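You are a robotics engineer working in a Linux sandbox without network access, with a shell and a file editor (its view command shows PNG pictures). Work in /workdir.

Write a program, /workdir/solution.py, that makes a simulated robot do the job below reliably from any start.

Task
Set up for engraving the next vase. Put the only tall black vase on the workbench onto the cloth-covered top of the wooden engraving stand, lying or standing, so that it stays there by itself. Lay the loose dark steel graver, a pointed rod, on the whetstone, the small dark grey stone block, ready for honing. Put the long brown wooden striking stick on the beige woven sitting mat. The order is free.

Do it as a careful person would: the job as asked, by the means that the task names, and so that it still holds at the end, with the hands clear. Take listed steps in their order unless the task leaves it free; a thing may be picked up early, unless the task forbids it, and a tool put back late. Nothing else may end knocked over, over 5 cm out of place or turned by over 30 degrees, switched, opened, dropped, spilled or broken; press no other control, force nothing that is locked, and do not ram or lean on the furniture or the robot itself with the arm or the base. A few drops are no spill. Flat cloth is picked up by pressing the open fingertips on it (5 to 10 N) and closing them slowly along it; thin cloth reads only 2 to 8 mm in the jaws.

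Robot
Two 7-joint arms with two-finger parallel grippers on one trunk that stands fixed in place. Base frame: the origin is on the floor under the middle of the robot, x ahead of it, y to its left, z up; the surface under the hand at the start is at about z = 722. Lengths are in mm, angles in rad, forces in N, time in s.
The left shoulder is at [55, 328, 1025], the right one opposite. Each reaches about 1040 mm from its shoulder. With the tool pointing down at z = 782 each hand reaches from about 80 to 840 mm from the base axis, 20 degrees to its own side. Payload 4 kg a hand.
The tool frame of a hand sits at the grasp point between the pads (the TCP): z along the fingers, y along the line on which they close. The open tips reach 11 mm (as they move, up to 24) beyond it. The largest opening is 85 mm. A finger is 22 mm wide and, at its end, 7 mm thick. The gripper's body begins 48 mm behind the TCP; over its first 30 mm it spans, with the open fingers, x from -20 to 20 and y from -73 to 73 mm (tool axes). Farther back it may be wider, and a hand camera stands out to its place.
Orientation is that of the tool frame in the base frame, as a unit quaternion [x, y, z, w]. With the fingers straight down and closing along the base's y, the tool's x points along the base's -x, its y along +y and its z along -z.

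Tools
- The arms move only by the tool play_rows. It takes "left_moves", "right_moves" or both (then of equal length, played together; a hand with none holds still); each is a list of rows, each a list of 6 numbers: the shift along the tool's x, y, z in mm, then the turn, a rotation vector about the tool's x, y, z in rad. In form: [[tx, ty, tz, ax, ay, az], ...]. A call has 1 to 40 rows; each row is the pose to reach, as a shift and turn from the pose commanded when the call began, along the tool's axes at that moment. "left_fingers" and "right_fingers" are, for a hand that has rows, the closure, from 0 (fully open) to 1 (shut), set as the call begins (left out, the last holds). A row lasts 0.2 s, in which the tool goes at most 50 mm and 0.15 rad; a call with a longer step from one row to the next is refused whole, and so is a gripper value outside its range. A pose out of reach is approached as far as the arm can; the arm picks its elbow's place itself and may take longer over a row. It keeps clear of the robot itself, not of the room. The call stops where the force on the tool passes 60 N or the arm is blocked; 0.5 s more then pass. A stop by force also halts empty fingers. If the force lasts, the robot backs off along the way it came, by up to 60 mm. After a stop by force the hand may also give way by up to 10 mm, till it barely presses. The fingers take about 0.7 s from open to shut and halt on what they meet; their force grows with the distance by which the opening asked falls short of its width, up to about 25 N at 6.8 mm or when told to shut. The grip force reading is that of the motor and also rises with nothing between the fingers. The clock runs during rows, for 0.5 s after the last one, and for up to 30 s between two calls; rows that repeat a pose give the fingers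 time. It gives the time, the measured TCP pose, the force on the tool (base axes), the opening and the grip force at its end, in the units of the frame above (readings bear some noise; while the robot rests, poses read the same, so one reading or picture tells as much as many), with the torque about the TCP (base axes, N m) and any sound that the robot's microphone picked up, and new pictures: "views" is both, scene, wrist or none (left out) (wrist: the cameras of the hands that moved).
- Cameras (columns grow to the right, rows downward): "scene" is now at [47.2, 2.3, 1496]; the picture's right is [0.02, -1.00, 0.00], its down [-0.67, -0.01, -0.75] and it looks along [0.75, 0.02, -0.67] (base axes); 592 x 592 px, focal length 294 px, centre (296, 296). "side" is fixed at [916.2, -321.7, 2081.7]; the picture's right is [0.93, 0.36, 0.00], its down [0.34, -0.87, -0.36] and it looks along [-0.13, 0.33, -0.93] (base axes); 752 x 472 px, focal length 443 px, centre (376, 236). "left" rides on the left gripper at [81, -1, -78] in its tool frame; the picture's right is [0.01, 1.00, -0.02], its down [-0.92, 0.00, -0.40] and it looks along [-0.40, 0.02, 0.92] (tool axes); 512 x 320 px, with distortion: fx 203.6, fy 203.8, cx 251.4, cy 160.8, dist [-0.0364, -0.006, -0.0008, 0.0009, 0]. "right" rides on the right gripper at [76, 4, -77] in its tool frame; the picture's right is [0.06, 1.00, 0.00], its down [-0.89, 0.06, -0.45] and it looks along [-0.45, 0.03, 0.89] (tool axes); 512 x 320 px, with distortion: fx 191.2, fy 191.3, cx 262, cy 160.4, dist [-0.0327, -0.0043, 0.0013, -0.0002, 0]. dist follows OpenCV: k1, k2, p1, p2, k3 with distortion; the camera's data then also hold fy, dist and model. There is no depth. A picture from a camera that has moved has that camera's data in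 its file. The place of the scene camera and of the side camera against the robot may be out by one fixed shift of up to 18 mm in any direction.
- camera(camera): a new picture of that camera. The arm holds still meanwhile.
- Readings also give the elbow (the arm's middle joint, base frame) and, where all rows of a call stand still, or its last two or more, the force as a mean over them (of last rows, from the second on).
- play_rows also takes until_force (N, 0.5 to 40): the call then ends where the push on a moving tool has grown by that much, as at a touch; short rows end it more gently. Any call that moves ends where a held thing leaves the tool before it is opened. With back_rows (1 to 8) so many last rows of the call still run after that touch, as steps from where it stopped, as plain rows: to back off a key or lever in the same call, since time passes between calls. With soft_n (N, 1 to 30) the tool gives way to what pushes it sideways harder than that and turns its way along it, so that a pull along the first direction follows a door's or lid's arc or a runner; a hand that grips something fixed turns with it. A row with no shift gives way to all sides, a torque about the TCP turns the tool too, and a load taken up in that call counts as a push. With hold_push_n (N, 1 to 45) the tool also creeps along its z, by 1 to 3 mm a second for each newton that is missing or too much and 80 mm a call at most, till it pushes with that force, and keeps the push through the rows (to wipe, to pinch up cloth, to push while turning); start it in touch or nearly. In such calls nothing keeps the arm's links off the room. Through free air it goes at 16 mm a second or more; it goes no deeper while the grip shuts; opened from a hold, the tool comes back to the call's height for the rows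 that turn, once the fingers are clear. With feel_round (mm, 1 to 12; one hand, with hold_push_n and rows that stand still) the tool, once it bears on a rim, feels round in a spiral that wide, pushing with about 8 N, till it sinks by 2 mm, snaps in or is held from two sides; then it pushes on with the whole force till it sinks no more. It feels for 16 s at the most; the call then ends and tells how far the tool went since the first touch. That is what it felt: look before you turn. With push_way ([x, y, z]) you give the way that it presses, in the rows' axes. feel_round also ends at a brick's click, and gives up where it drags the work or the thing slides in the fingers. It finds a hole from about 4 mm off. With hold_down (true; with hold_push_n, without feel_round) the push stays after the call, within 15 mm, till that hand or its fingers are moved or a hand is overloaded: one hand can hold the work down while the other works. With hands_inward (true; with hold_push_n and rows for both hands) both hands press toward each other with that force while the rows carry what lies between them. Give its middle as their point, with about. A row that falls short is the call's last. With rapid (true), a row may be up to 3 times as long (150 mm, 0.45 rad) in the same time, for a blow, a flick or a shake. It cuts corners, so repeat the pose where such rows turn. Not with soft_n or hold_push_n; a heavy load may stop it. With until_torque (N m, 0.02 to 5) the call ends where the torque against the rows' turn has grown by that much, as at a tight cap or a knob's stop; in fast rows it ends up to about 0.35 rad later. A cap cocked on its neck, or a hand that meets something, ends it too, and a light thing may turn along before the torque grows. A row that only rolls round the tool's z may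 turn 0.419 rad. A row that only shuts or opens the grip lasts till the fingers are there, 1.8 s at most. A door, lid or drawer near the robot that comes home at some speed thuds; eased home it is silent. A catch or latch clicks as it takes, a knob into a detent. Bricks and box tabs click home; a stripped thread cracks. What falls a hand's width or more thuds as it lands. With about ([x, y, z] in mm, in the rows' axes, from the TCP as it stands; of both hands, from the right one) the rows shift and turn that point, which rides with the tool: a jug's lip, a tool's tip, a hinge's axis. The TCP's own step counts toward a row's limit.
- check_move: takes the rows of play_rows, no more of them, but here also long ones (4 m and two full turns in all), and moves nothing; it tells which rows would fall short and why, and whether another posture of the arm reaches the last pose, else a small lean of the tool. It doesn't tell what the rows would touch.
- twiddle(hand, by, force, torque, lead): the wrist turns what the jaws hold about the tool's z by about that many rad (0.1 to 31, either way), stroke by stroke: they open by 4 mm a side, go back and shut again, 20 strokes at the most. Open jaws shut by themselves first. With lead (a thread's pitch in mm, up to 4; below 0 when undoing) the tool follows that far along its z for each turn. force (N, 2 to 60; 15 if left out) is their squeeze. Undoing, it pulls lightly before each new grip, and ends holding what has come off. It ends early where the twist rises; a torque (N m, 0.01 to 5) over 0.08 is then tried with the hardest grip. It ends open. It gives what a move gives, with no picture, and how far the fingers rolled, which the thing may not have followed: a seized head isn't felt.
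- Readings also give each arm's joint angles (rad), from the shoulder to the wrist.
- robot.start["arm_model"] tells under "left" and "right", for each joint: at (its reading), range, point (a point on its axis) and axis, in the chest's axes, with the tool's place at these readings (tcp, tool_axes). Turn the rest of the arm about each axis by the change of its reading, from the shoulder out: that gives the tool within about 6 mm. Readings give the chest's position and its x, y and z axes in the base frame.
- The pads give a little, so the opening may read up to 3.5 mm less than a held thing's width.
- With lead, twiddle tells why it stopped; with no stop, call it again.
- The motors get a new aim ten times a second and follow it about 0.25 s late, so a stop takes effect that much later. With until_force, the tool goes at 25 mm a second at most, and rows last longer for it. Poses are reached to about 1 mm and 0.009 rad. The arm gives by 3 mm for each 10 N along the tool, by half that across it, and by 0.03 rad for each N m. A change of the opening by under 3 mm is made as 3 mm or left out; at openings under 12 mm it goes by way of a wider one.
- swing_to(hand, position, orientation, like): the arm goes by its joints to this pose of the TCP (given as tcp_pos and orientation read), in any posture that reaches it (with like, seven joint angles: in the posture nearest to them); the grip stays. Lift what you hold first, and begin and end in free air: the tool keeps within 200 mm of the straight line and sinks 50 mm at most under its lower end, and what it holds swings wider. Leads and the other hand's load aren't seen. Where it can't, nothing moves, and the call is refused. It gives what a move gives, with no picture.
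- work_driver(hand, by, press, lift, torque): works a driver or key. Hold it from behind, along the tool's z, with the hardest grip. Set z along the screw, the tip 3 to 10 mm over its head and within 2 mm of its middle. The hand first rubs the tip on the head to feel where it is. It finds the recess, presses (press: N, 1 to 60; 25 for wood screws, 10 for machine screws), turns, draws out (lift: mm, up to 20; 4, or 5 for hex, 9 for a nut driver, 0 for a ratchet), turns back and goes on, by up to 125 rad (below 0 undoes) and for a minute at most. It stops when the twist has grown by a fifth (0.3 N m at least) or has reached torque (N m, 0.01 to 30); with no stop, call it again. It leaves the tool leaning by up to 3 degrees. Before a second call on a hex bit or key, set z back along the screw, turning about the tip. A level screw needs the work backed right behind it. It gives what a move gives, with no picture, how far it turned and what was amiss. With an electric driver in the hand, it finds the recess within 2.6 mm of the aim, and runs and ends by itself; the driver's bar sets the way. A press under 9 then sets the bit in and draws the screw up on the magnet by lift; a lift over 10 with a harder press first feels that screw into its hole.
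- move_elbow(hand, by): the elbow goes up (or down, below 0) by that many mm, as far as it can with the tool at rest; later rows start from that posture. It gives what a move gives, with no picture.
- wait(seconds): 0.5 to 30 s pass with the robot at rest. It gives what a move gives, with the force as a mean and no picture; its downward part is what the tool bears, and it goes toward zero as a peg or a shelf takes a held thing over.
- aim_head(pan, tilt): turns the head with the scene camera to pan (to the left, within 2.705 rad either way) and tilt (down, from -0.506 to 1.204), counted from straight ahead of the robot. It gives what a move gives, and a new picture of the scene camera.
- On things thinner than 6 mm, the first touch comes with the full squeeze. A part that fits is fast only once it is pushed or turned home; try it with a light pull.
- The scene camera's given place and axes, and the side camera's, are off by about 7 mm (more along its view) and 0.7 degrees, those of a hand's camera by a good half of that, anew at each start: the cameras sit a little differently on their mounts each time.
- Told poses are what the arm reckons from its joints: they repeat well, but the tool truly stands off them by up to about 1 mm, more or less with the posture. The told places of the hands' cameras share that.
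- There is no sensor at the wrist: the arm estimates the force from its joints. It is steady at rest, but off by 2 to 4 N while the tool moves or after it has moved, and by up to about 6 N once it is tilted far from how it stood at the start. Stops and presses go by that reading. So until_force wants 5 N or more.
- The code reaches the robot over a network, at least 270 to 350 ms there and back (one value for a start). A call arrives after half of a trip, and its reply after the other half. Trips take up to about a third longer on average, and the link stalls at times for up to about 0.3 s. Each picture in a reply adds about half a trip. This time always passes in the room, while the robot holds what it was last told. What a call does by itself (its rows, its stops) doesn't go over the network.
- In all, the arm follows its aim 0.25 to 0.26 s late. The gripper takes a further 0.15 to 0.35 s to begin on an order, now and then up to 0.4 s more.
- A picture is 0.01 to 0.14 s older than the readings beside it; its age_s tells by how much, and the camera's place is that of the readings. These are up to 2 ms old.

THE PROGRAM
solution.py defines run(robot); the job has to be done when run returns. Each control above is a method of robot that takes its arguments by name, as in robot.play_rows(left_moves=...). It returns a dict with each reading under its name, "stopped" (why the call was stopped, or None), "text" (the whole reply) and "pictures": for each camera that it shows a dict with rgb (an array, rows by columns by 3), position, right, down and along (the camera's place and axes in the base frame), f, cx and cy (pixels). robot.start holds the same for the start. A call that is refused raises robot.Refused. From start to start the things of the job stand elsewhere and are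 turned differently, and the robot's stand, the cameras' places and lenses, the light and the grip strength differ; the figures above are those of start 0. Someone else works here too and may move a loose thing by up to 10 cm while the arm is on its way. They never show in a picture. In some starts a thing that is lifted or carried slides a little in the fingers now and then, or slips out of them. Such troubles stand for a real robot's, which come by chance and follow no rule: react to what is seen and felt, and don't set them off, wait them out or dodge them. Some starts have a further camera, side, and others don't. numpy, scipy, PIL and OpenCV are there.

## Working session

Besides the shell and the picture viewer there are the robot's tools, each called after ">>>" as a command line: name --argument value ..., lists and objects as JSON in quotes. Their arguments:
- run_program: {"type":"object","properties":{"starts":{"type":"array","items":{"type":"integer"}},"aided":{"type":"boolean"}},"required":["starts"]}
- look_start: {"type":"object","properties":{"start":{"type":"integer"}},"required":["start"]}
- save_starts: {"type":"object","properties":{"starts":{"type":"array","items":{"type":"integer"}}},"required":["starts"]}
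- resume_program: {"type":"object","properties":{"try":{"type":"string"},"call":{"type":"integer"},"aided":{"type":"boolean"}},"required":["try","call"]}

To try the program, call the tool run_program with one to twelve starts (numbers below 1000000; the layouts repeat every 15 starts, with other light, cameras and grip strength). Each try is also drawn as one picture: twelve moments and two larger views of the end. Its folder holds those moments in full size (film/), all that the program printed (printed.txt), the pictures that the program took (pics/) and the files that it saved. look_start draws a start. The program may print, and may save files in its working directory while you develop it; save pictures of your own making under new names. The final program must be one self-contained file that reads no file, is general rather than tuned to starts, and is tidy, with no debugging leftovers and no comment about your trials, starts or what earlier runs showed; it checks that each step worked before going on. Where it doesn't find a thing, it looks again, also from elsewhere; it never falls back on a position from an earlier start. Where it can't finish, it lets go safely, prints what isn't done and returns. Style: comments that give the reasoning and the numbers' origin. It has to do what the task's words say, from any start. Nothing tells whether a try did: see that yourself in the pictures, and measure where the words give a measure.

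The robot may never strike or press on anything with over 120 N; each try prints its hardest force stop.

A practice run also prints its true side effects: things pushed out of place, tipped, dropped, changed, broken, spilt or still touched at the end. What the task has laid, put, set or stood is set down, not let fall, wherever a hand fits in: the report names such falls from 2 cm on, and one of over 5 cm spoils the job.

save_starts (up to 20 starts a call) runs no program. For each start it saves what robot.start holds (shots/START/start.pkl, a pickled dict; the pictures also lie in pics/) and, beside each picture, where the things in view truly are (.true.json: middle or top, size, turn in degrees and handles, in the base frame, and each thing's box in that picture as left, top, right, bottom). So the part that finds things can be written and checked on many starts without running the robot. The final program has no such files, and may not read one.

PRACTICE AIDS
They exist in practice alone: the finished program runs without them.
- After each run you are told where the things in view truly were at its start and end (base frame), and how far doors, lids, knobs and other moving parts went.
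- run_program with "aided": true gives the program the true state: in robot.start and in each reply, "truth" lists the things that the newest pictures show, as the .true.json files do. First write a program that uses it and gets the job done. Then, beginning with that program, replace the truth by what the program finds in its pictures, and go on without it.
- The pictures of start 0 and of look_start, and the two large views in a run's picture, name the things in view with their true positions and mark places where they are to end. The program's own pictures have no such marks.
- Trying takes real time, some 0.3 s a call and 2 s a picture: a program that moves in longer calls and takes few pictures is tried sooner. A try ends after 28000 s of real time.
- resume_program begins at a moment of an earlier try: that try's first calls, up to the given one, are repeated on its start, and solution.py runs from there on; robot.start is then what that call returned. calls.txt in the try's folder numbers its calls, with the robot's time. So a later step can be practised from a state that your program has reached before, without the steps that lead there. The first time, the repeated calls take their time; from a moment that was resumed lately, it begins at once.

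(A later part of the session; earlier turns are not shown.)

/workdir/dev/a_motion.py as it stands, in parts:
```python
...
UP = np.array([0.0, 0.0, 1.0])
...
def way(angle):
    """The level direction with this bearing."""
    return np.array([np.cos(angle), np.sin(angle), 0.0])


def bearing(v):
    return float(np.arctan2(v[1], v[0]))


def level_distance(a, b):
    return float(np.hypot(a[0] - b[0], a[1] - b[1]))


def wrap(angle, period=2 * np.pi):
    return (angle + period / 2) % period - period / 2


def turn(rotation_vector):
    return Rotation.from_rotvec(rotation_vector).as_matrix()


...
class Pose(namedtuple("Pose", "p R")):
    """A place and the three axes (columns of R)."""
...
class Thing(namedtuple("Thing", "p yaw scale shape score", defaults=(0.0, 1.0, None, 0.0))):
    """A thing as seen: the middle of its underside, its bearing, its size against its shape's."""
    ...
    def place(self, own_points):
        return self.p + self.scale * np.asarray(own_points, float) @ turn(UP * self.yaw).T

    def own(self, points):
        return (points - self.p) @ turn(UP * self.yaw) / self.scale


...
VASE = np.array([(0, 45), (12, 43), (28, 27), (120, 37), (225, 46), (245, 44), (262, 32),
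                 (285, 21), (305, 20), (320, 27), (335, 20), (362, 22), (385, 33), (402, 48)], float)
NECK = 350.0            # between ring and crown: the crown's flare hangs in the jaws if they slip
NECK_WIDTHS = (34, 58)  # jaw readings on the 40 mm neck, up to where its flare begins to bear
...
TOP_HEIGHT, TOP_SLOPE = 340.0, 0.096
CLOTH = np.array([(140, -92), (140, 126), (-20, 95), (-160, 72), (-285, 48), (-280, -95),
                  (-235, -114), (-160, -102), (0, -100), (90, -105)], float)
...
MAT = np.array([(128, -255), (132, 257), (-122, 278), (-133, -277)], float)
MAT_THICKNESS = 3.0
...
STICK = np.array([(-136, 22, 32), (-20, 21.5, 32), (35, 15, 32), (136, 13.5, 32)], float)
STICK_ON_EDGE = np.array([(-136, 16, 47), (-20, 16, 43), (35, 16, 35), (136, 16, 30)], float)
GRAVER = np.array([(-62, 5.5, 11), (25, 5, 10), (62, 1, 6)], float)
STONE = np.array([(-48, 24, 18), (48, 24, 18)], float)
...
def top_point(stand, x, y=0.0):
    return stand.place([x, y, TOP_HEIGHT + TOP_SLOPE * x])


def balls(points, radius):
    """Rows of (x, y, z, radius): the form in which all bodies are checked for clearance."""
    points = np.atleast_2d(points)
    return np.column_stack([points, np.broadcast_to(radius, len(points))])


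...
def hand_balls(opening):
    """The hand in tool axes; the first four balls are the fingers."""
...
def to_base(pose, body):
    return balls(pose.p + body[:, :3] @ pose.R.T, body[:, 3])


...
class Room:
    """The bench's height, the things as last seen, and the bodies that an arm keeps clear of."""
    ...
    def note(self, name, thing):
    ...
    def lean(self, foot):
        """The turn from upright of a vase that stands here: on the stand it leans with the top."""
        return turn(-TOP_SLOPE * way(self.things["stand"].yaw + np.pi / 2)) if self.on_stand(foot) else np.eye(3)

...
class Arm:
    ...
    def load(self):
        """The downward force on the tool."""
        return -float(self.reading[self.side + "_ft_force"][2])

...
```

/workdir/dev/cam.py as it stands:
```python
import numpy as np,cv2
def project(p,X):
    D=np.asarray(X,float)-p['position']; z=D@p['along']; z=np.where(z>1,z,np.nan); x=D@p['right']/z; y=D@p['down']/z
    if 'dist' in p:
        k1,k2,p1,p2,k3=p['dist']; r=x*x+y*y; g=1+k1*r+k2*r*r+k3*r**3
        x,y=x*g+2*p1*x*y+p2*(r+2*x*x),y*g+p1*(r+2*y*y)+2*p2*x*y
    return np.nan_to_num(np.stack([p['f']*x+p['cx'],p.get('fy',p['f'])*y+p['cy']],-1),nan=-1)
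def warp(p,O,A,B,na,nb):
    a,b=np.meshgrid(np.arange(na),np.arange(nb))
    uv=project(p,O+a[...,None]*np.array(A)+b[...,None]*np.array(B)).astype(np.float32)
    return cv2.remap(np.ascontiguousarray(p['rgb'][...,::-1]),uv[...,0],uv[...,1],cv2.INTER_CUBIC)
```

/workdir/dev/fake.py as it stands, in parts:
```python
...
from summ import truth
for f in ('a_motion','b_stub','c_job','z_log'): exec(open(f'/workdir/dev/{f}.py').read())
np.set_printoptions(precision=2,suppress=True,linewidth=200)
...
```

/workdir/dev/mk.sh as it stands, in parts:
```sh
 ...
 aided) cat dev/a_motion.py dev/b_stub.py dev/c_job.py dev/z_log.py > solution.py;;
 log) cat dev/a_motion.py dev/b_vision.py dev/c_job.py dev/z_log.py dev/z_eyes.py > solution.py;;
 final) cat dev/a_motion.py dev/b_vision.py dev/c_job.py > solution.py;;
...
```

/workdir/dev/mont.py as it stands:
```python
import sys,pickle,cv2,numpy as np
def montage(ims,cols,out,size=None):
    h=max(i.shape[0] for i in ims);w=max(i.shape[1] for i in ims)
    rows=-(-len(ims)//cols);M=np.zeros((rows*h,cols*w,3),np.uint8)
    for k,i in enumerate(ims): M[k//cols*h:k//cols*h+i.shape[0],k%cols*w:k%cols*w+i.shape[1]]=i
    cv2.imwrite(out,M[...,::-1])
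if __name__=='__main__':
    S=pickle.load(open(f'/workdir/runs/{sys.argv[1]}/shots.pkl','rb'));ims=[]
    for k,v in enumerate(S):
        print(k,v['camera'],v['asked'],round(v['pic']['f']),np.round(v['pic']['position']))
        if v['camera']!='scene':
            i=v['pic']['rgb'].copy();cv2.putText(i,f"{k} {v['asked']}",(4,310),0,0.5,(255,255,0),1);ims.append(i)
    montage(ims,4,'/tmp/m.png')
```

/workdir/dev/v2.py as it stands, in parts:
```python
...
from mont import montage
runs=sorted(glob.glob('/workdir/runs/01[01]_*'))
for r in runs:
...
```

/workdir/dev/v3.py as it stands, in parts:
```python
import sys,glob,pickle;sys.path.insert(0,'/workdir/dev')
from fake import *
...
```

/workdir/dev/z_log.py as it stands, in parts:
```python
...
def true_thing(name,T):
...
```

View /tmp/m.png

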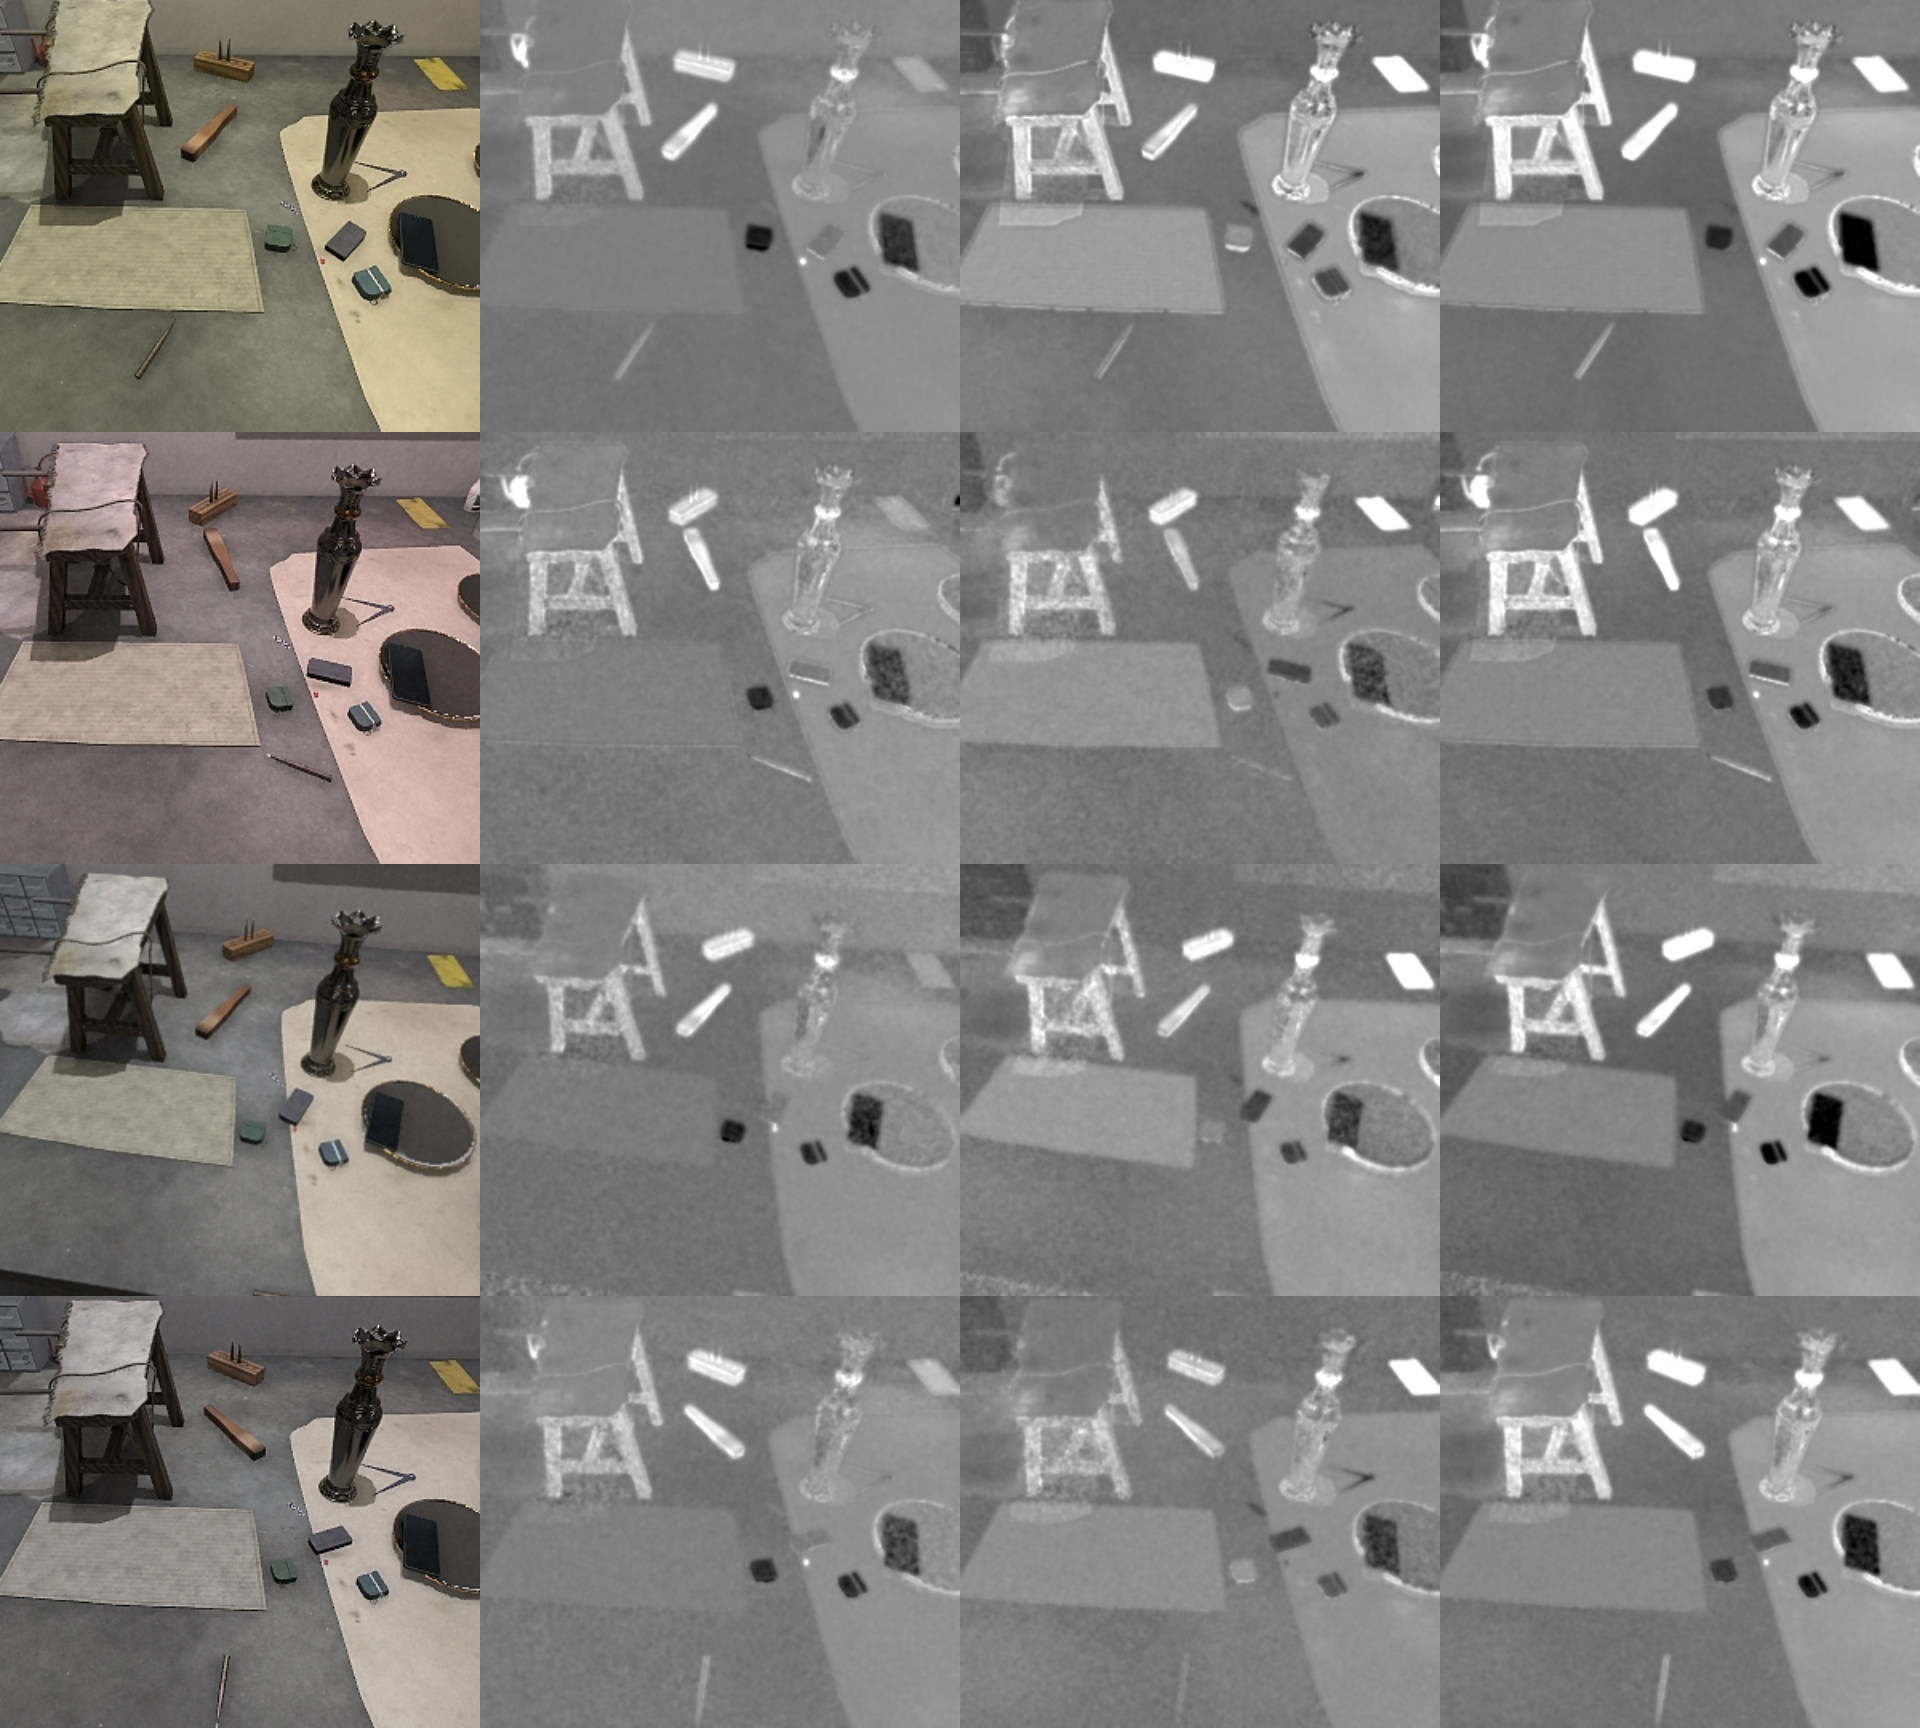

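```bash
cd /workdir && cat > dev/b_vision.py <<'E'


# ---------------------------------------------------------------- seeing
# A thing is found by laying its outline on the picture, in many poses, and comparing the colour
# just inside the outline with that just outside. Differences of logarithms of red, green and
# blue do not change with exposure or colour cast, and those of hue hardly change in shadow.

LIGHT, RED, YELLOW = np.array([1, 1, 1]) / 3, np.array([1, -1, 0]), np.array([0, 1, -1])


def slab_rim(corners, run_out=()):
    """The outline of a slab with these corners (x, y, low z, high z), given anticlockwise.

    `run_out` are pieces of edge that must not be there; they tell a rod from a longer line.
    """
    points, normals = [], []
    for a, b in [*zip(corners, np.roll(corners, -1, axis=0)), *run_out]:
        count = int(np.sqrt(level_distance(a, b))) + 1   # the root gives short edges a say
        points.extend(np.linspace(a, b, 2 * count + 1)[1::2])
        normals.extend([way(bearing(np.subtract(b, a)) - np.pi / 2)] * count)
    points, normals = np.float32(points), np.float32(normals)

    def rim(eyes):
        # A side that faces the eye ends at its lower edge, any other at its upper edge.
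        facing = eyes @ normals.T > (points[:, :3] * normals).sum(axis=1)
        return np.where(facing[..., None], points[:, :3], points[:, [0, 1, 3]]), normals[None]
    return rim


def rod_rim(shape, rounded=0.0, run_out=0.0):
    side = np.column_stack([shape[:, :2], np.outer(shape[:, 2], [rounded, 1 - rounded])])
    beyond = [np.array([(x, *side[0, 1:]), (x + run_out, *side[0, 1:])])
              for x in (side[0, 0] - 8 - run_out, side[-1, 0] + 8) if run_out]
    mirror = np.array([1, -1, 1, 1])
    return slab_rim(np.vstack([side * mirror, side[::-1]]), beyond + [edge[::-1] * mirror for edge in beyond])


def round_about(eyes, angles, radii, heights):
    """Points on circles about the z axis, at angles counted from the side that faces each eye."""
    angles = np.float32(np.arctan2(eyes[:, 1:2], eyes[:, :1]) + angles)
    outward = np.stack([np.cos(angles), np.sin(angles), 0 * angles], axis=-1)
    return outward * radii[:, None] + heights[:, None] * UP, outward


def vase_rim(eyes):
    """Where the lines of sight graze the vase; at the foot also its near edge, at the crown the far one."""
    heights = np.r_[np.tile(np.arange(45.0, 400.0, 12.0), 2), [2.0] * 7, [VASE[-1, 0]] * 7]
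    radii, below, above = (np.interp(heights + d, *VASE.T) for d in (0, -6, 6))
    grazing = (radii + (above - below) / 12 * (eyes[:, 2:] - heights)) / np.hypot(eyes[:, :1], eyes[:, 1:2])
    angles = np.arccos(np.clip(grazing, -0.8, 0.8))
    angles[:, :30] *= -1
    angles[:, 60:] = np.r_[np.linspace(-1.2, 1.2, 7), np.linspace(-1.2, 1.2, 7) + np.pi]
    return round_about(eyes, angles, radii, heights)


def ring_rim(eyes):
    """The lower and the upper edge of the copper ring round the vase's neck."""
    sides = np.repeat([-1, 1], 10)
    heights = RING + 8.0 * sides
    points, _ = round_about(eyes, np.tile(np.linspace(-1.1, 1.1, 10), 2), np.interp(heights, *VASE.T), heights)
    return points, np.outer(sides, UP)[None]


# A way in which a thing can show: its shape; its outlines, each with the change of colour that
# marks it, scaled so that a clear edge comes to 1 or more; the mesh of the search, about half
# the thing's half width; and by how much its size may differ from the shape's.
Guise = namedtuple("Guise", "shape cues mesh spread")
BROWN = RED + 0.3 * YELLOW
GUISES = {
    "mat": [Guise(None, [(slab_rim(np.pad(MAT, ((0, 0), (0, 2)), constant_values=MAT_THICKNESS)),
                          10 * YELLOW + 2 * LIGHT)], 40, 0.06)],
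    "stand": [Guise(None, [(slab_rim(np.column_stack([CLOTH, TOP_HEIGHT + TOP_SLOPE * CLOTH[:, [0, 0]]])),
                            3 * LIGHT)], 25, 0.0)],
    "vase": [Guise(None, [(vase_rim, 4 * (RED + YELLOW) - 3 * LIGHT), (ring_rim, 5 * BROWN)], 10, 0.0)],
    "stick": [Guise(shape, [(rod_rim(shape), 7 * BROWN)], 13, 0.09) for shape in (STICK, STICK_ON_EDGE)],
    "stone": [Guise(STONE, [(rod_rim(STONE), 6 * (RED - YELLOW) - 1.5 * LIGHT)], 13, 0.1)],
    "graver": [Guise(GRAVER, [(rod_rim(GRAVER[:-1], rounded=0.3, run_out=20), 16 * BROWN)], 5, 0.04)],
}


class View:
    """A picture, its camera, and the bodies that may stand between it and a thing."""

    def __init__(self, picture, bodies):
        self.eye = np.array(picture["position"], float)
        self.axes = np.array([picture["right"], picture["down"], picture["along"]], float)
        self.focal = float(picture["f"]), float(picture.get("fy", picture["f"]))
        self.centre = float(picture["cx"]), float(picture["cy"])
        self.lens = [float(k) for k in picture.get("dist", ())]
        # The blur and the 6 grey levels added keep the grain of dark places from ruling.
        self.colours = np.log(cv2.GaussianBlur(np.float32(picture["rgb"]), (0, 0), 0.8) + 6)
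        self.bodies = bodies

    def pixels(self, points):
        """Columns and rows of points given in the camera's axes."""
        depth = np.maximum(points[..., 2], 1)
        x, y = points[..., 0] / depth, points[..., 1] / depth
        if self.lens:
            k1, k2, p1, p2, k3 = self.lens
            square = np.minimum(x * x + y * y, 3)   # farther out than 60 degrees the polynomial folds back
            gain = 1 + square * (k1 + square * (k2 + square * k3)) + 2 * np.clip(p1 * y + p2 * x, -0.02, 0.02)
            x, y = x * gain + p2 * square, y * gain + p1 * square
        return np.float32(self.focal[0] * x + self.centre[0]), np.float32(self.focal[1] * y + self.centre[1])

    def hidden(self, ignore):
        """The pixels that the bodies cover."""
        body = np.vstack([body for name, body in self.bodies.items() if name not in ignore])
        mask = np.zeros(self.colours.shape[:2], np.uint8)
        circle = np.array([way(angle)[:2] for angle in np.arange(12) * np.pi / 6])
        for centre, radius in zip((body[:, :3] - self.eye) @ self.axes.T, body[:, 3]):
            if centre[2] > radius:
                across = np.linalg.svd(centre[None])[2][1:]
                cv2.fillConvexPoly(mask, np.int32(np.column_stack(self.pixels(centre + radius * circle @ across))), 1)
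        return mask > 0


class Fit:
    """Scores and seeks poses of one guise in one view. A pose is a row (x, y, yaw, scale)."""

    UNSEEN = 0.2   # what a hidden piece of outline counts: more than a missing one (0), less than a seen one (1)

    def __init__(self, view, hidden, guise, ground):
        self.view, self.guise, self.ground = view, guise, ground
        self.images = [np.where(hidden, np.nan, view.colours @ np.float32(colour)) for _, colour in guise.cues]

    def feet(self, poses):
        normal = self.ground.R[:, 2]
        return np.column_stack([poses[:, :2], (self.ground.p @ normal - poses[:, :2] @ normal[:2]) / normal[2]])

    def scores(self, poses, reach, samples=None):
        """The mean contrast over `reach` mm to each side of the outline, from -1 to 1."""
        view, scales = self.view, poses[:, 3, None, None]
        axes, offsets = self.ground.R @ turn(np.outer(poses[:, 2], UP)), self.feet(poses) - view.eye
        eyes = np.float32(-offsets[:, None] @ axes / scales)[:, 0]
        to_camera = np.float32(axes.transpose(0, 2, 1) @ view.axes.T * scales)
        contrasts = []
        for (rim, _), image in zip(self.guise.cues, self.images):
            points, normals = rim(eyes)
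            some = slice(None, None, max(1, points.shape[1] // samples) if samples else 1)
            points = np.float32(points[:, some]) @ to_camera + np.float32(offsets @ view.axes.T)[:, None]
            # An edge is spread over about 3 pixels.
            steps = np.float32(normals[:, some]) @ to_camera * np.maximum(reach, 1.7 * points[..., 2:] / view.focal[0])
            inside, outside = (cv2.remap(image, *view.pixels(points + side * steps), cv2.INTER_LINEAR,
                                         borderValue=np.nan) for side in (-1, 1))
            contrasts.append(np.nan_to_num(np.tanh(inside - outside), nan=self.UNSEEN))
        return np.hstack(contrasts).mean(axis=1)

    def best(self, centre, radius, length):
        """The best pose within a circle, for a thing of this length (0 if it is round)."""
        mesh = float(self.guise.mesh)
        line = np.arange(-radius, radius + mesh, mesh)
        spots = np.array([spot for spot in itertools.product(line, line) if np.hypot(*spot) <= radius]) + centre[:2]
        swing = 2.5 / length if length else 0.0   # the turn that moves its ends by a little over 1 mm
        # First with a few points of the outline and through half a turn: end for end it is much the same.
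        poses = np.vstack([np.column_stack([spots, np.tile([yaw, 1], (len(spots), 1))])
                           for yaw in np.arange(0, np.pi, swing * mesh or np.pi)])
        scores = np.concatenate([self.scores(part, 0.8 * mesh, 16) for part in np.array_split(poses, len(poses) // 4000 + 1)])
        poses = poses[np.argsort(-scores)[:1500]]
        if length:
            poses = np.vstack([poses, poses + [0, 0, np.pi, 0]])
        scores = self.scores(poses, 0.8 * mesh)
        # Then ever fewer of the best ones climb, in ever smaller steps.
        moves = np.unique(np.array(list(itertools.product((-1, 0, 1), repeat=4)))
                          * [1, 1, swing, self.guise.spread / mesh], axis=0)
        for count, step in zip((80, 40, 20, 10, 6, 4, 2), mesh * 0.5 * 0.62 ** np.arange(7)):
            tried = poses[np.argsort(-scores)[:count], None] + moves * step
            tried[..., 3] = np.clip(tried[..., 3], 1 - self.guise.spread, 1 + self.guise.spread)
            scores = self.scores(tried.reshape(-1, 4), float(step)).reshape(len(tried), -1)
            poses, scores = tried[np.arange(len(tried)), scores.argmax(axis=1)], scores.max(axis=1)
        i = scores.argmax()
        return Thing(self.feet(poses)[i], wrap(poses[i, 2]), poses[i, 3], self.guise.shape, scores[i])


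class Eyes:
    LENGTHS = dict(mat=600, stand=560, vase=0, stick=272, stone=110, graver=125)

    def __init__(self, robot, room, arms):
        self.robot, self.room, self.arms = robot, room, arms

    def search(self, name, view, near=None):
        room, things = self.room, self.room.things
        centre, radius = (np.array([750.0, 0, 0]), 750) if near is None else (near.p, 150)
        places = [(Pose(UP * room.bench, np.eye(3)), centre, radius)]
        if name == "vase" and near is None:
            top = top_point(things["stand"], -60)
            places.append((Pose(top, room.lean(top)), top, 130))
        if name == "graver" and level_distance(things["stone"].p, centre) < radius:
            top = things["stone"].place([0, 0, STONE[0, 2]])
            places.append((Pose(top, np.eye(3)), top, 50))
        hidden = view.hidden((name, "stand") if name == "vase" else (name,))
        return [Fit(view, hidden, guise, ground).best(centre, radius, self.LENGTHS[name])
                for guise in GUISES[name] for ground, centre, radius in places]
E
python3 - <<'E'
p='/workdir/dev/a_motion.py';s=open(p).read()
s=s.replace("GRAVER = np.array([(-62, 5.5, 11), (25, 5, 10), (62, 1, 6)], float)","GRAVER = np.array([(-62, 5.5, 11), (20, 5, 10), (50, 2.5, 8), (62, 0.5, 6)], float)   # the point is bright")
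s=s.replace("NECK = 350.0 ","RING = 320.0\nNECK = 350.0 ")
open(p,'w').write(s)
E
cat > dev/vt.py <<'E'
# offline vision test
import sys,glob,pickle,time,types,json,os
sys.path.insert(0,'/workdir/dev')
for f in ('a_motion','b_vision','c_job','z_log'): exec(compile(open(f'/workdir/dev/{f}.py').read(),f,'exec'))
print=_print
from mont import montage
np.set_printoptions(precision=2,suppress=True,linewidth=200)
if 'hand_cover' not in globals():
  def hand_cover(opening):
    b=hand_balls(opening)
    return np.vstack([np.linspace(b[i],b[i+2],5) for i in range(6)]+[np.linspace(b[6],b[7],4)])
def mk(v,first=False):
    room=Room();room.bench=v['bench'];T=v['truth']
    for n in('stand','mat','vase','stick','stone','graver'): room.note(n,true_thing(n,T))
    bodies={}
    for side,(pose,q,op,body) in v['arms'].items():
        bodies[side]=to_base(Pose(*pose),hand_cover(op)) if side==v['camera'] else body
        if side==v['camera'] and v['held'] is not None: bodies['held']=to_base(Pose(*pose),v['held'])
    for n in('stand','vase'):
        tree,r=room.bodies[n];bodies[n]=balls(tree.data,r+8)
    view=View(v['pic'],bodies)
    return room,view,Eyes(None,room,[])
def draw(view,room,name,t,im,k,col):
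    g=[g for g in GUISES[name] if g.shape is t.shape][0]
    R=(room.lean(t.p) if name=='vase' else np.eye(3))@turn(UP*t.yaw)
    for rim,_ in g.cues:
        P=rim(np.float32((view.eye-t.p)@R/t.scale)[None])[0][0]*t.scale@R.T+t.p
        for u,w in zip(*view.pixels((P-view.eye)@view.axes.T)): cv2.circle(im,(int((u+.5)*k),int((w+.5)*k)),1,col,-1)
def crop(v,view,room,name,ts,size=380,truth=True):
    t=room.things[name];c=t.p+UP*{'vase':300 if v['camera']!='scene' else 200,'stand':330}.get(name,0)
    cc=(c-view.eye)@view.axes.T;u,w=view.pixels(cc);ext={'vase':420,'stand':500,'mat':650,'stick':400,'stone':250,'graver':250}[name]*view.focal[0]/cc[2]
    if v['camera']!='scene': ext=min(ext,320)
    k=size/ext;rgb=v['pic']['rgb'].copy();h=view.hidden((name,'stand') if name=='vase' else (name,));rgb[h,2]=np.minimum(rgb[h,2],205)+50
    im=cv2.resize(rgb,None,fx=k,fy=k,interpolation=cv2.INTER_CUBIC)
    if truth: draw(view,room,name,t,im,k,(0,255,0))
    for x in ts: draw(view,room,name,x,im,k,(255,0,0))
    return cv2.getRectSubPix(im,(size,size),(float(u*k),float(w*k)))
def err(name,t,tr):
    d=tr.own(t.p)*tr.scale
    return d,np.degrees(wrap(t.yaw-tr.yaw,np.pi if name in('stone','mat') else 2*np.pi))*(name!='vase')
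def cases(name,kind,pat='01[01]_*'):
    for r in sorted(glob.glob('/workdir/runs/'+pat)):
        S=pickle.load(open(r+'/shots.pkl','rb'))
        for k,v in enumerate(S):
            if name in v['asked'] and (v['camera']=='scene')==(kind=='head'): yield os.path.basename(r),k,v
if __name__=='__main__':
    name,kind=sys.argv[1:3];every=int(sys.argv[3]) if len(sys.argv)>3 else 1;ims=[];rng=np.random.default_rng(0)
    for i,(r,k,v) in enumerate(cases(name,kind)):
        if i%every: continue
        room,view,E=mk(v);tr=room.things[name];t0=time.time()
        found=E.search(name,view,None if kind=='head' else tr._replace(p=tr.p+rng.normal(0,15,3)*[1,1,0]))
        t=max(found,key=lambda t:t.score);d,a=err(name,t,tr)
        print(r[-7:],k,'d',d.round(),'yaw %.0f sc %.2f/%.2f'%(a,t.scale,tr.scale),np.array([x.score for x in found]),'%.1fs'%(time.time()-t0))
        im=crop(v,view,room,name,[t]);cv2.putText(im,f'{r[-7:]} {k}',(3,14),0,.5,(255,255,0));ims.append(im)
    montage(ims[:20],5,'/tmp/m.png')
E
timeout 500 python3 dev/vt.py vase wrist 7
```

```text
start15 4 d [16.  5. -1.] yaw 0 sc 1.00/1.00 [0.77] 0.0s
start15 12 d [58.  1. -3.] yaw 0 sc 1.00/1.00 [0.28] 0.0s
start16 11 d [12. -0. -4.] yaw 0 sc 1.00/1.00 [0.44] 0.0s
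start17 10 d [13.  0. -3.] yaw 0 sc 1.00/1.00 [0.62] 0.0s
start18 9 d [15. -5. -3.] yaw 0 sc 1.00/1.00 [0.66] 0.0s
start19 7 d [ 4. 14. -2.] yaw 0 sc 1.00/1.00 [0.31] 0.0s
start20 6 d [10.  2. -2.] yaw 0 sc 1.00/1.00 [0.73] 0.0s
start20 14 d [ 9.  1. -2.] yaw 0 sc 1.00/1.00 [0.73] 0.0s
start21 6 d [10. -3. -2.] yaw 0 sc 1.00/1.00 [0.51] 0.0s
start22 5 d [15.  3. -3.] yaw 0 sc 1.00/1.00 [0.59] 0.0s
start14 4 d [16. -2.  1.] yaw 0 sc 1.00/1.00 [0.7] 0.0s
start14 12 d [-1. -2. -1.] yaw 0 sc 1.00/1.00 [0.32] 0.0s
start23 11 d [ 5.  1. -4.] yaw 0 sc 1.00/1.00 [0.46] 0.0s
start24 10 d [10.  1. -3.] yaw 0 sc 1.00/1.00 [0.58] 0.0s
start25 9 d [13.  0. -2.] yaw 0 sc 1.00/1.00 [0.67] 0.0s
start26 7 d [ 0.  4. -2.] yaw 0 sc 1.00/1.00 [0.29] 0.0s
start27 6 d [ 8.  4. -2.] yaw 0 sc 1.00/1.00 [0.51] 0.0s
start28 10 d [14. 11. -3.] yaw 0 sc 1.00/1.00 [0.6] 0.0s
start33 9 d [18. -6. -4.] yaw 0 sc 1.00/1.00 [0.7] 0.0s
start35 7 d [ 82. -27.  -2.] yaw 0 sc 1.00/1.00 [0.35] 0.0s
start37 11 d [ 3. -4. -3.] yaw 0 sc 1.00/1.00 [0.39] 0.0s
```

View /tmp/m.png

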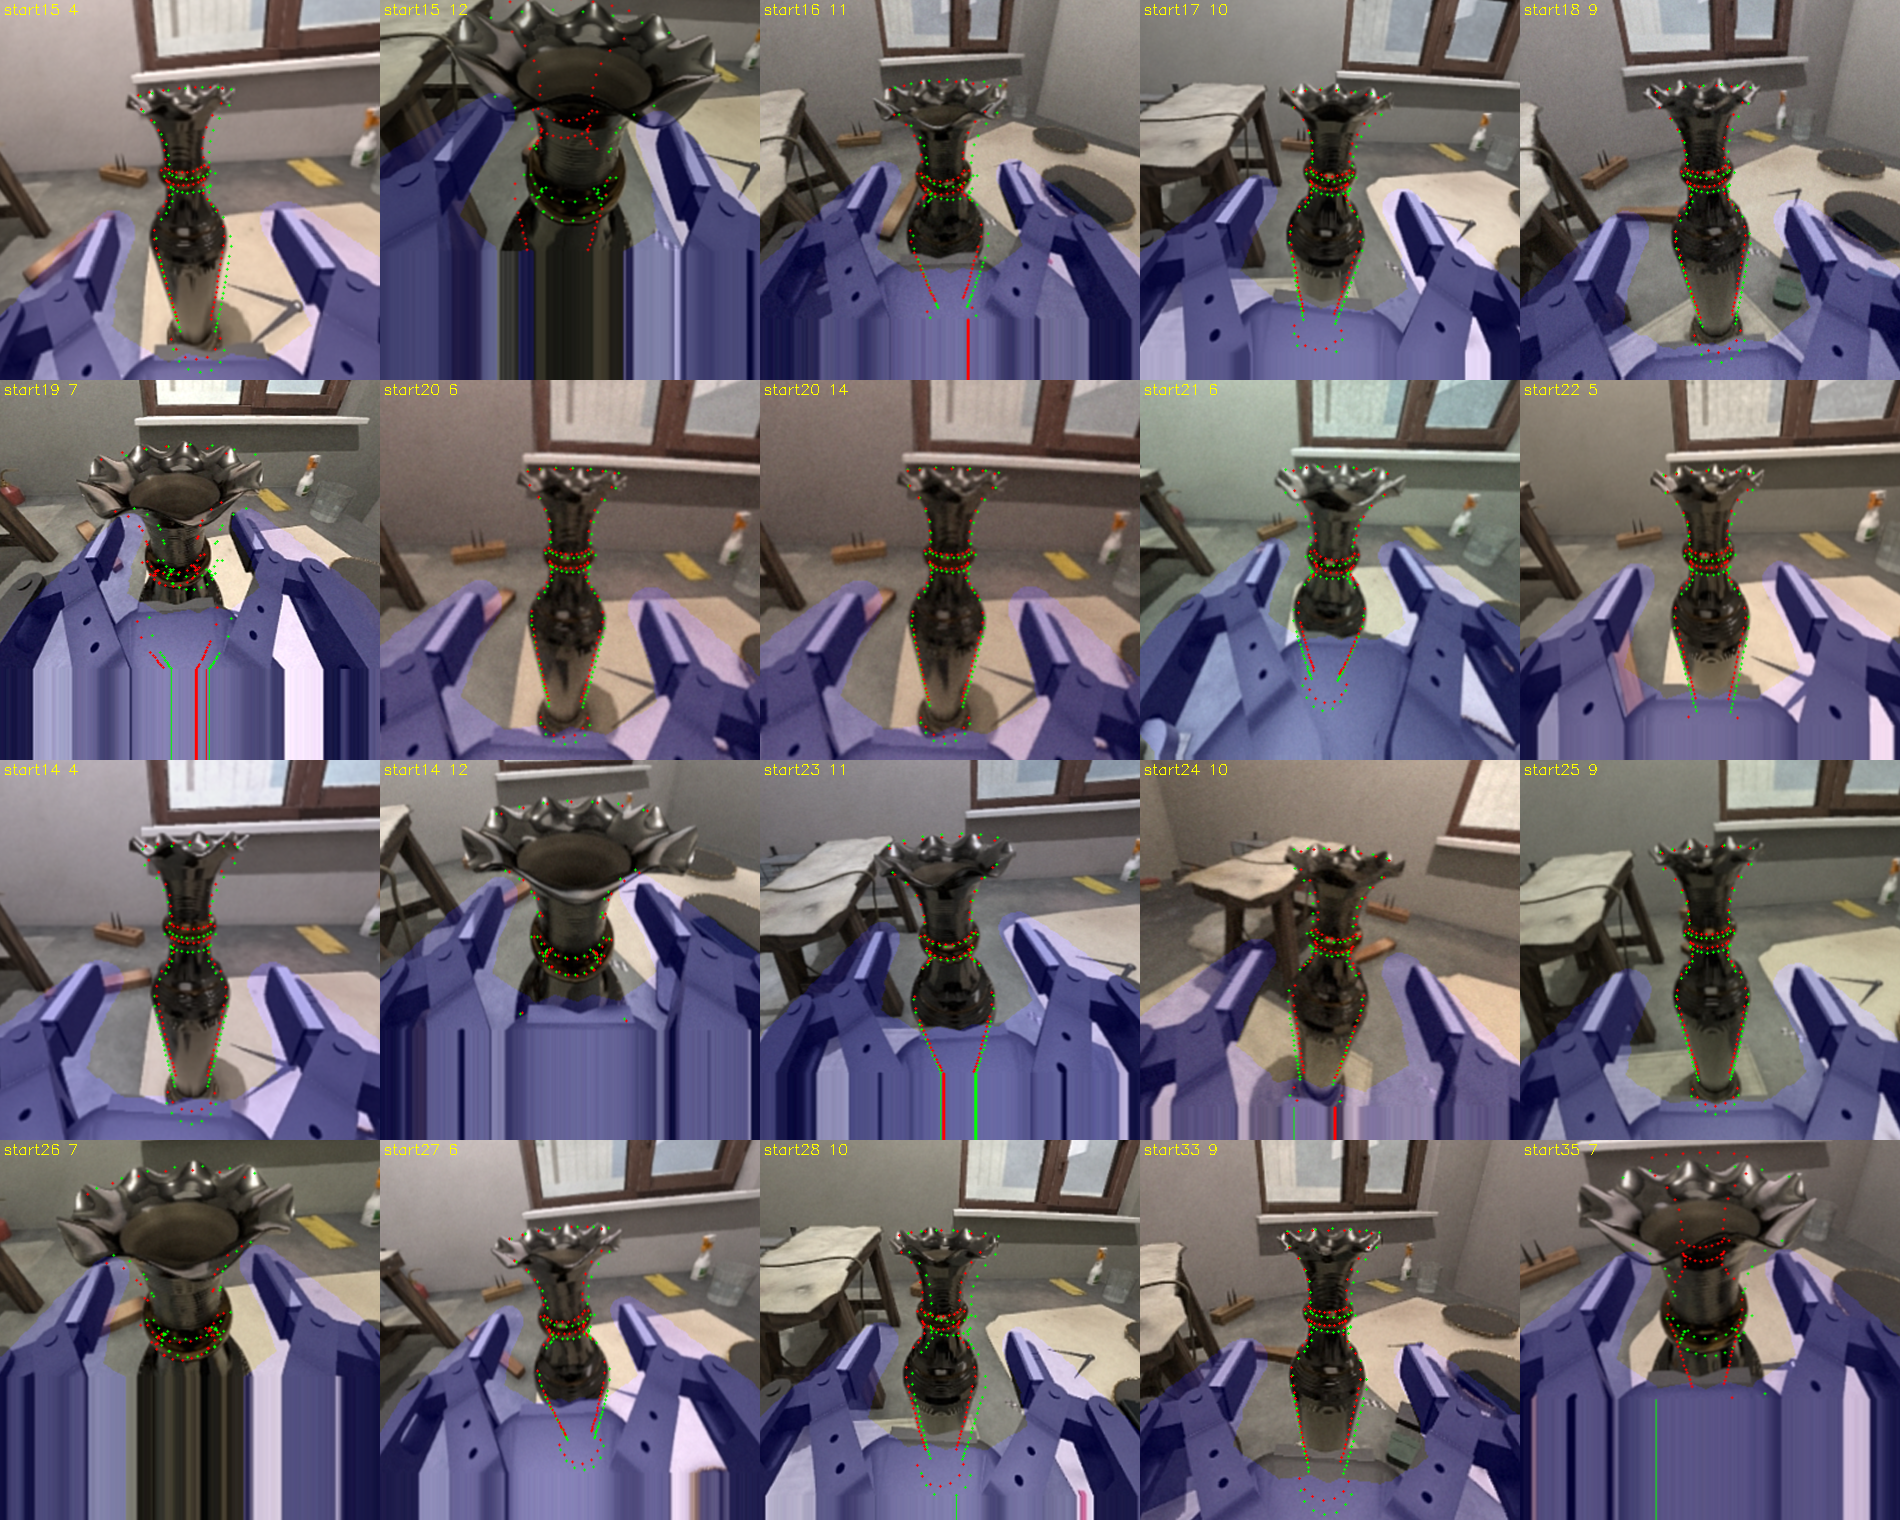

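```bash
cd /workdir && cat > dev/v4.py <<'E'
import sys;sys.path.insert(0,'/workdir/dev')
from vt import *
from cam import warp,project
F=np.array([[0,0,1],[0,-1,0],[1,0,0.]])  # finger frame axes in tool axes (columns)
side=np.array([(-24,42.5,-11,11),(11,42.5,-11,11),(11,49.5,-11,11),(-18,55,-11,11)],float)
def jaws():
    a=slab_rim(side);b=slab_rim(side[::-1]*[1,-1,1,1])
    return Guise(None,[(a,-3*LIGHT),(b,-3*LIGHT)],3,0.14)
ims=[];acc=[];CAL={}
for r in sorted(glob.glob('/workdir/runs/01[01]_*')):
    S=pickle.load(open(r+'/shots.pkl','rb'))
    for cam in('left','right'):
        out=[]
        for k,v in enumerate(S):
            if v['camera']!=cam or v['arms'][cam][2]<84: continue
            P=Pose(*v['arms'][cam][0]);R=P.R@F
            view=View(v['pic'],{});view.eye=(view.eye-P.p)@R;view.axes=view.axes@R
            t=Fit(view,False,jaws(),Pose(UP*0,np.eye(3))).best(UP*0,18,0)
            out.append((t.score,t.own(view.eye)-view.eye,v,R,P,k))
        if not out: continue
        sc,d,v,R,P,k=max(out,key=lambda o:o[0]);CAL[r,cam]=F@d
        print(r[-7:],cam,'%.2f'%sc,d.round(1),'first',round(float(out[0][0]),2),(out[0][1]-d).round(1),'sd',np.std([o[1] for o in out],0).round(1),len(out))
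        pic=dict(v['pic']);pic['position']=np.array(pic['position'])+R@d
        im=warp(pic,P.p+R@[30,90,11],R@[0,-.4,0],R@[-.4,0,0],450,230)[...,::-1].copy();acc.append(np.log(im+6.));ims.append(im)
print(np.mean(list(CAL.values()),0),np.std(list(CAL.values()),0))
pickle.dump(CAL,open('/tmp/cal.pkl','wb'))
m=cv2.resize(np.clip((np.exp(np.mean(acc,0))-6)*1.7,0,255).astype(np.uint8),None,fx=4,fy=4,interpolation=cv2.INTER_CUBIC)
for x in range(-50,31,10):
    for y in range(-80,81,10): cv2.circle(m,((90-y)*10,(30-x)*10),2 if x and y else 4,(255,0,0),-1)
montage([np.vstack([m,np.hstack(ims[:4]),np.hstack(ims[4:8])])],1,'/tmp/m.png')
E
timeout 500 python3 dev/v4.py
```

```text
start15 left 0.55 [ 6.6  2.2 -2.4] first 0.54 [-1.4  0.4  0.3] sd [2.  2.6 3.7] 5
start15 right 0.78 [ 1.5 -2.1  1.9] first 0.57 [-1.  -0.6 -1.9] sd [0.7 0.4 0.9] 6
start16 left 0.81 [-1.6 -5.   3.7] first 0.66 [-0.4 -0.3 -1.3] sd [0.8 0.4 1. ] 5
start16 right 0.78 [ 5.8 -4.4  0. ] first 0.5 [0.2 0.2 0. ] sd [0.5 0.4 1.4] 7
start17 left 0.65 [ 2.1 -0.5 -2.1] first 0.55 [ 0.7 -0.7 -1.2] sd [3.3 2.6 3.3] 6
start17 right 0.77 [-1.7 -2.9  2.9] first 0.54 [-0.5 -0.3  0. ] sd [0.3 0.3 0.7] 6
start18 left 0.74 [ 4.5 -3.2  0. ] first 0.56 [ 0.1  0.6 -0.5] sd [0.9 0.3 0.5] 5
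start18 right 0.73 [6.7 1.5 0. ] first 0.48 [1.4 0.3 0.5] sd [0.7 0.3 0.3] 10
start19 left 0.77 [-5.2  0.7  2.3] first 0.56 [ 0.5 -0.2 -1.4] sd [0.6 0.4 1.2] 5
start19 right 0.80 [-1.1 -9.3  1.2] first 0.56 [ 1.3 -0.8 -2.3] sd [0.8 0.7 1.1] 6
start20 right 0.68 [ 3.9 -2.5  3.8] first 0.53 [0.1 0.5 0.5] sd [1.  1.  1.4] 21
start21 left 0.58 [ 3.9 -5.2  4.3] first 0.52 [-0.6  0.6  0.1] sd [1.4 0.2 0.9] 6
start21 right 0.74 [1.8 1.4 1.9] first 0.52 [ 0.5  0.3 -0.4] sd [0.8 0.8 3.4] 6
start22 left 0.57 [6.4 4.4 5.5] first 0.54 [ 2.9 -5.  -6.5] sd [1.  2.  2.7] 5
start22 right 0.80 [ 3.2 -0.6 -1.1] first 0.54 [0.2 0.4 1.1] sd [0.4 0.2 0.3] 10
start14 left 0.68 [ 8.  -0.6 -0.2] first 0.5 [-1.3 -0.3  0.2] sd [1.1 1.5 5.2] 5
start14 right 0.82 [ 5.3 -1.1 -2.9] first 0.54 [ 3.5 -6.   4.7] sd [2.4 2.1 4.4] 7
start23 left 0.67 [ 2.9 -0.5  2.8] first 0.61 [ 0.9  0.2 -0.6] sd [2.2 3.  4. ] 6
start23 right 0.59 [ 5.4 -4.  -1. ] first 0.5 [ 0.5 -0.1 -0.1] sd [0.4 0.2 1.8] 4
start24 left 0.60 [ 7.5  4.8 -1.2] first 0.53 [ 9.7 -0.  -1.8] sd [5.7 2.9 5.1] 6
start24 right 0.56 [ 0.  -0.5 -1.1] first 0.46 [1.2 0.3 0.6] sd [0.5 0.4 2.2] 5
start25 left 0.65 [ 5.3  0.6 -3.7] first 0.6 [ 0.6 -0.3 -0.2] sd [2.2 2.1 2.8] 6
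start25 right 0.67 [ 8. -4.  3.] first 0.51 [-4.4  5.   6.9] sd [2.  2.3 3.4] 6
start26 left 0.73 [ 5.  -2.4 -2.7] first 0.65 [-0.3 -0.6 -0.4] sd [0.5 0.4 0.7] 5
start26 right 0.77 [ 3.9 -1.8  0.6] first 0.58 [ 2.9 -0.  -0.9] sd [1.  0.1 0.7] 6
start27 right 0.65 [ 4.5 -3.6  0. ] first 0.55 [ 0.1 -0.2  0.3] sd [3.2 0.2 0.7] 7
start28 left 0.71 [-1.3 -5.8  1.6] first 0.55 [ 0.1  0.  -0.7] sd [3.4 2.5 3.4] 6
start28 right 0.65 [ 2.9 -4.1  1.7] first 0.55 [ 0.1  0.1 -0.5] sd [0.6 0.3 0.8] 5
start33 left 0.85 [-6.8 -2.6  5.2] first 0.63 [ 0.8 -0.1 -1.5] sd [0.6 0.1 1. ] 5
start33 right 0.76 [ 2.  -0.7  0.5] first 0.55 [-0.2  0.   0.3] sd [0.9 0.2 0.5] 6
start35 right 0.60 [ 0.6 -2.2  0.8] first 0.54 [ 1.  -0.5 -2.4] sd [0.3 0.4 0.8] 7
start37 left 0.72 [ 5.2  2.3 -2.9] first 0.54 [-1.9  0.6  0.5] sd [0.7 0.3 1.4] 5
start37 right 0.74 [ 6.6  1.2 -0.8] first 0.52 [0.9 0.3 0. ] sd [0.9 0.1 0.7] 6
[0.65 1.54 3.09] [2.4  2.95 3.58]
```

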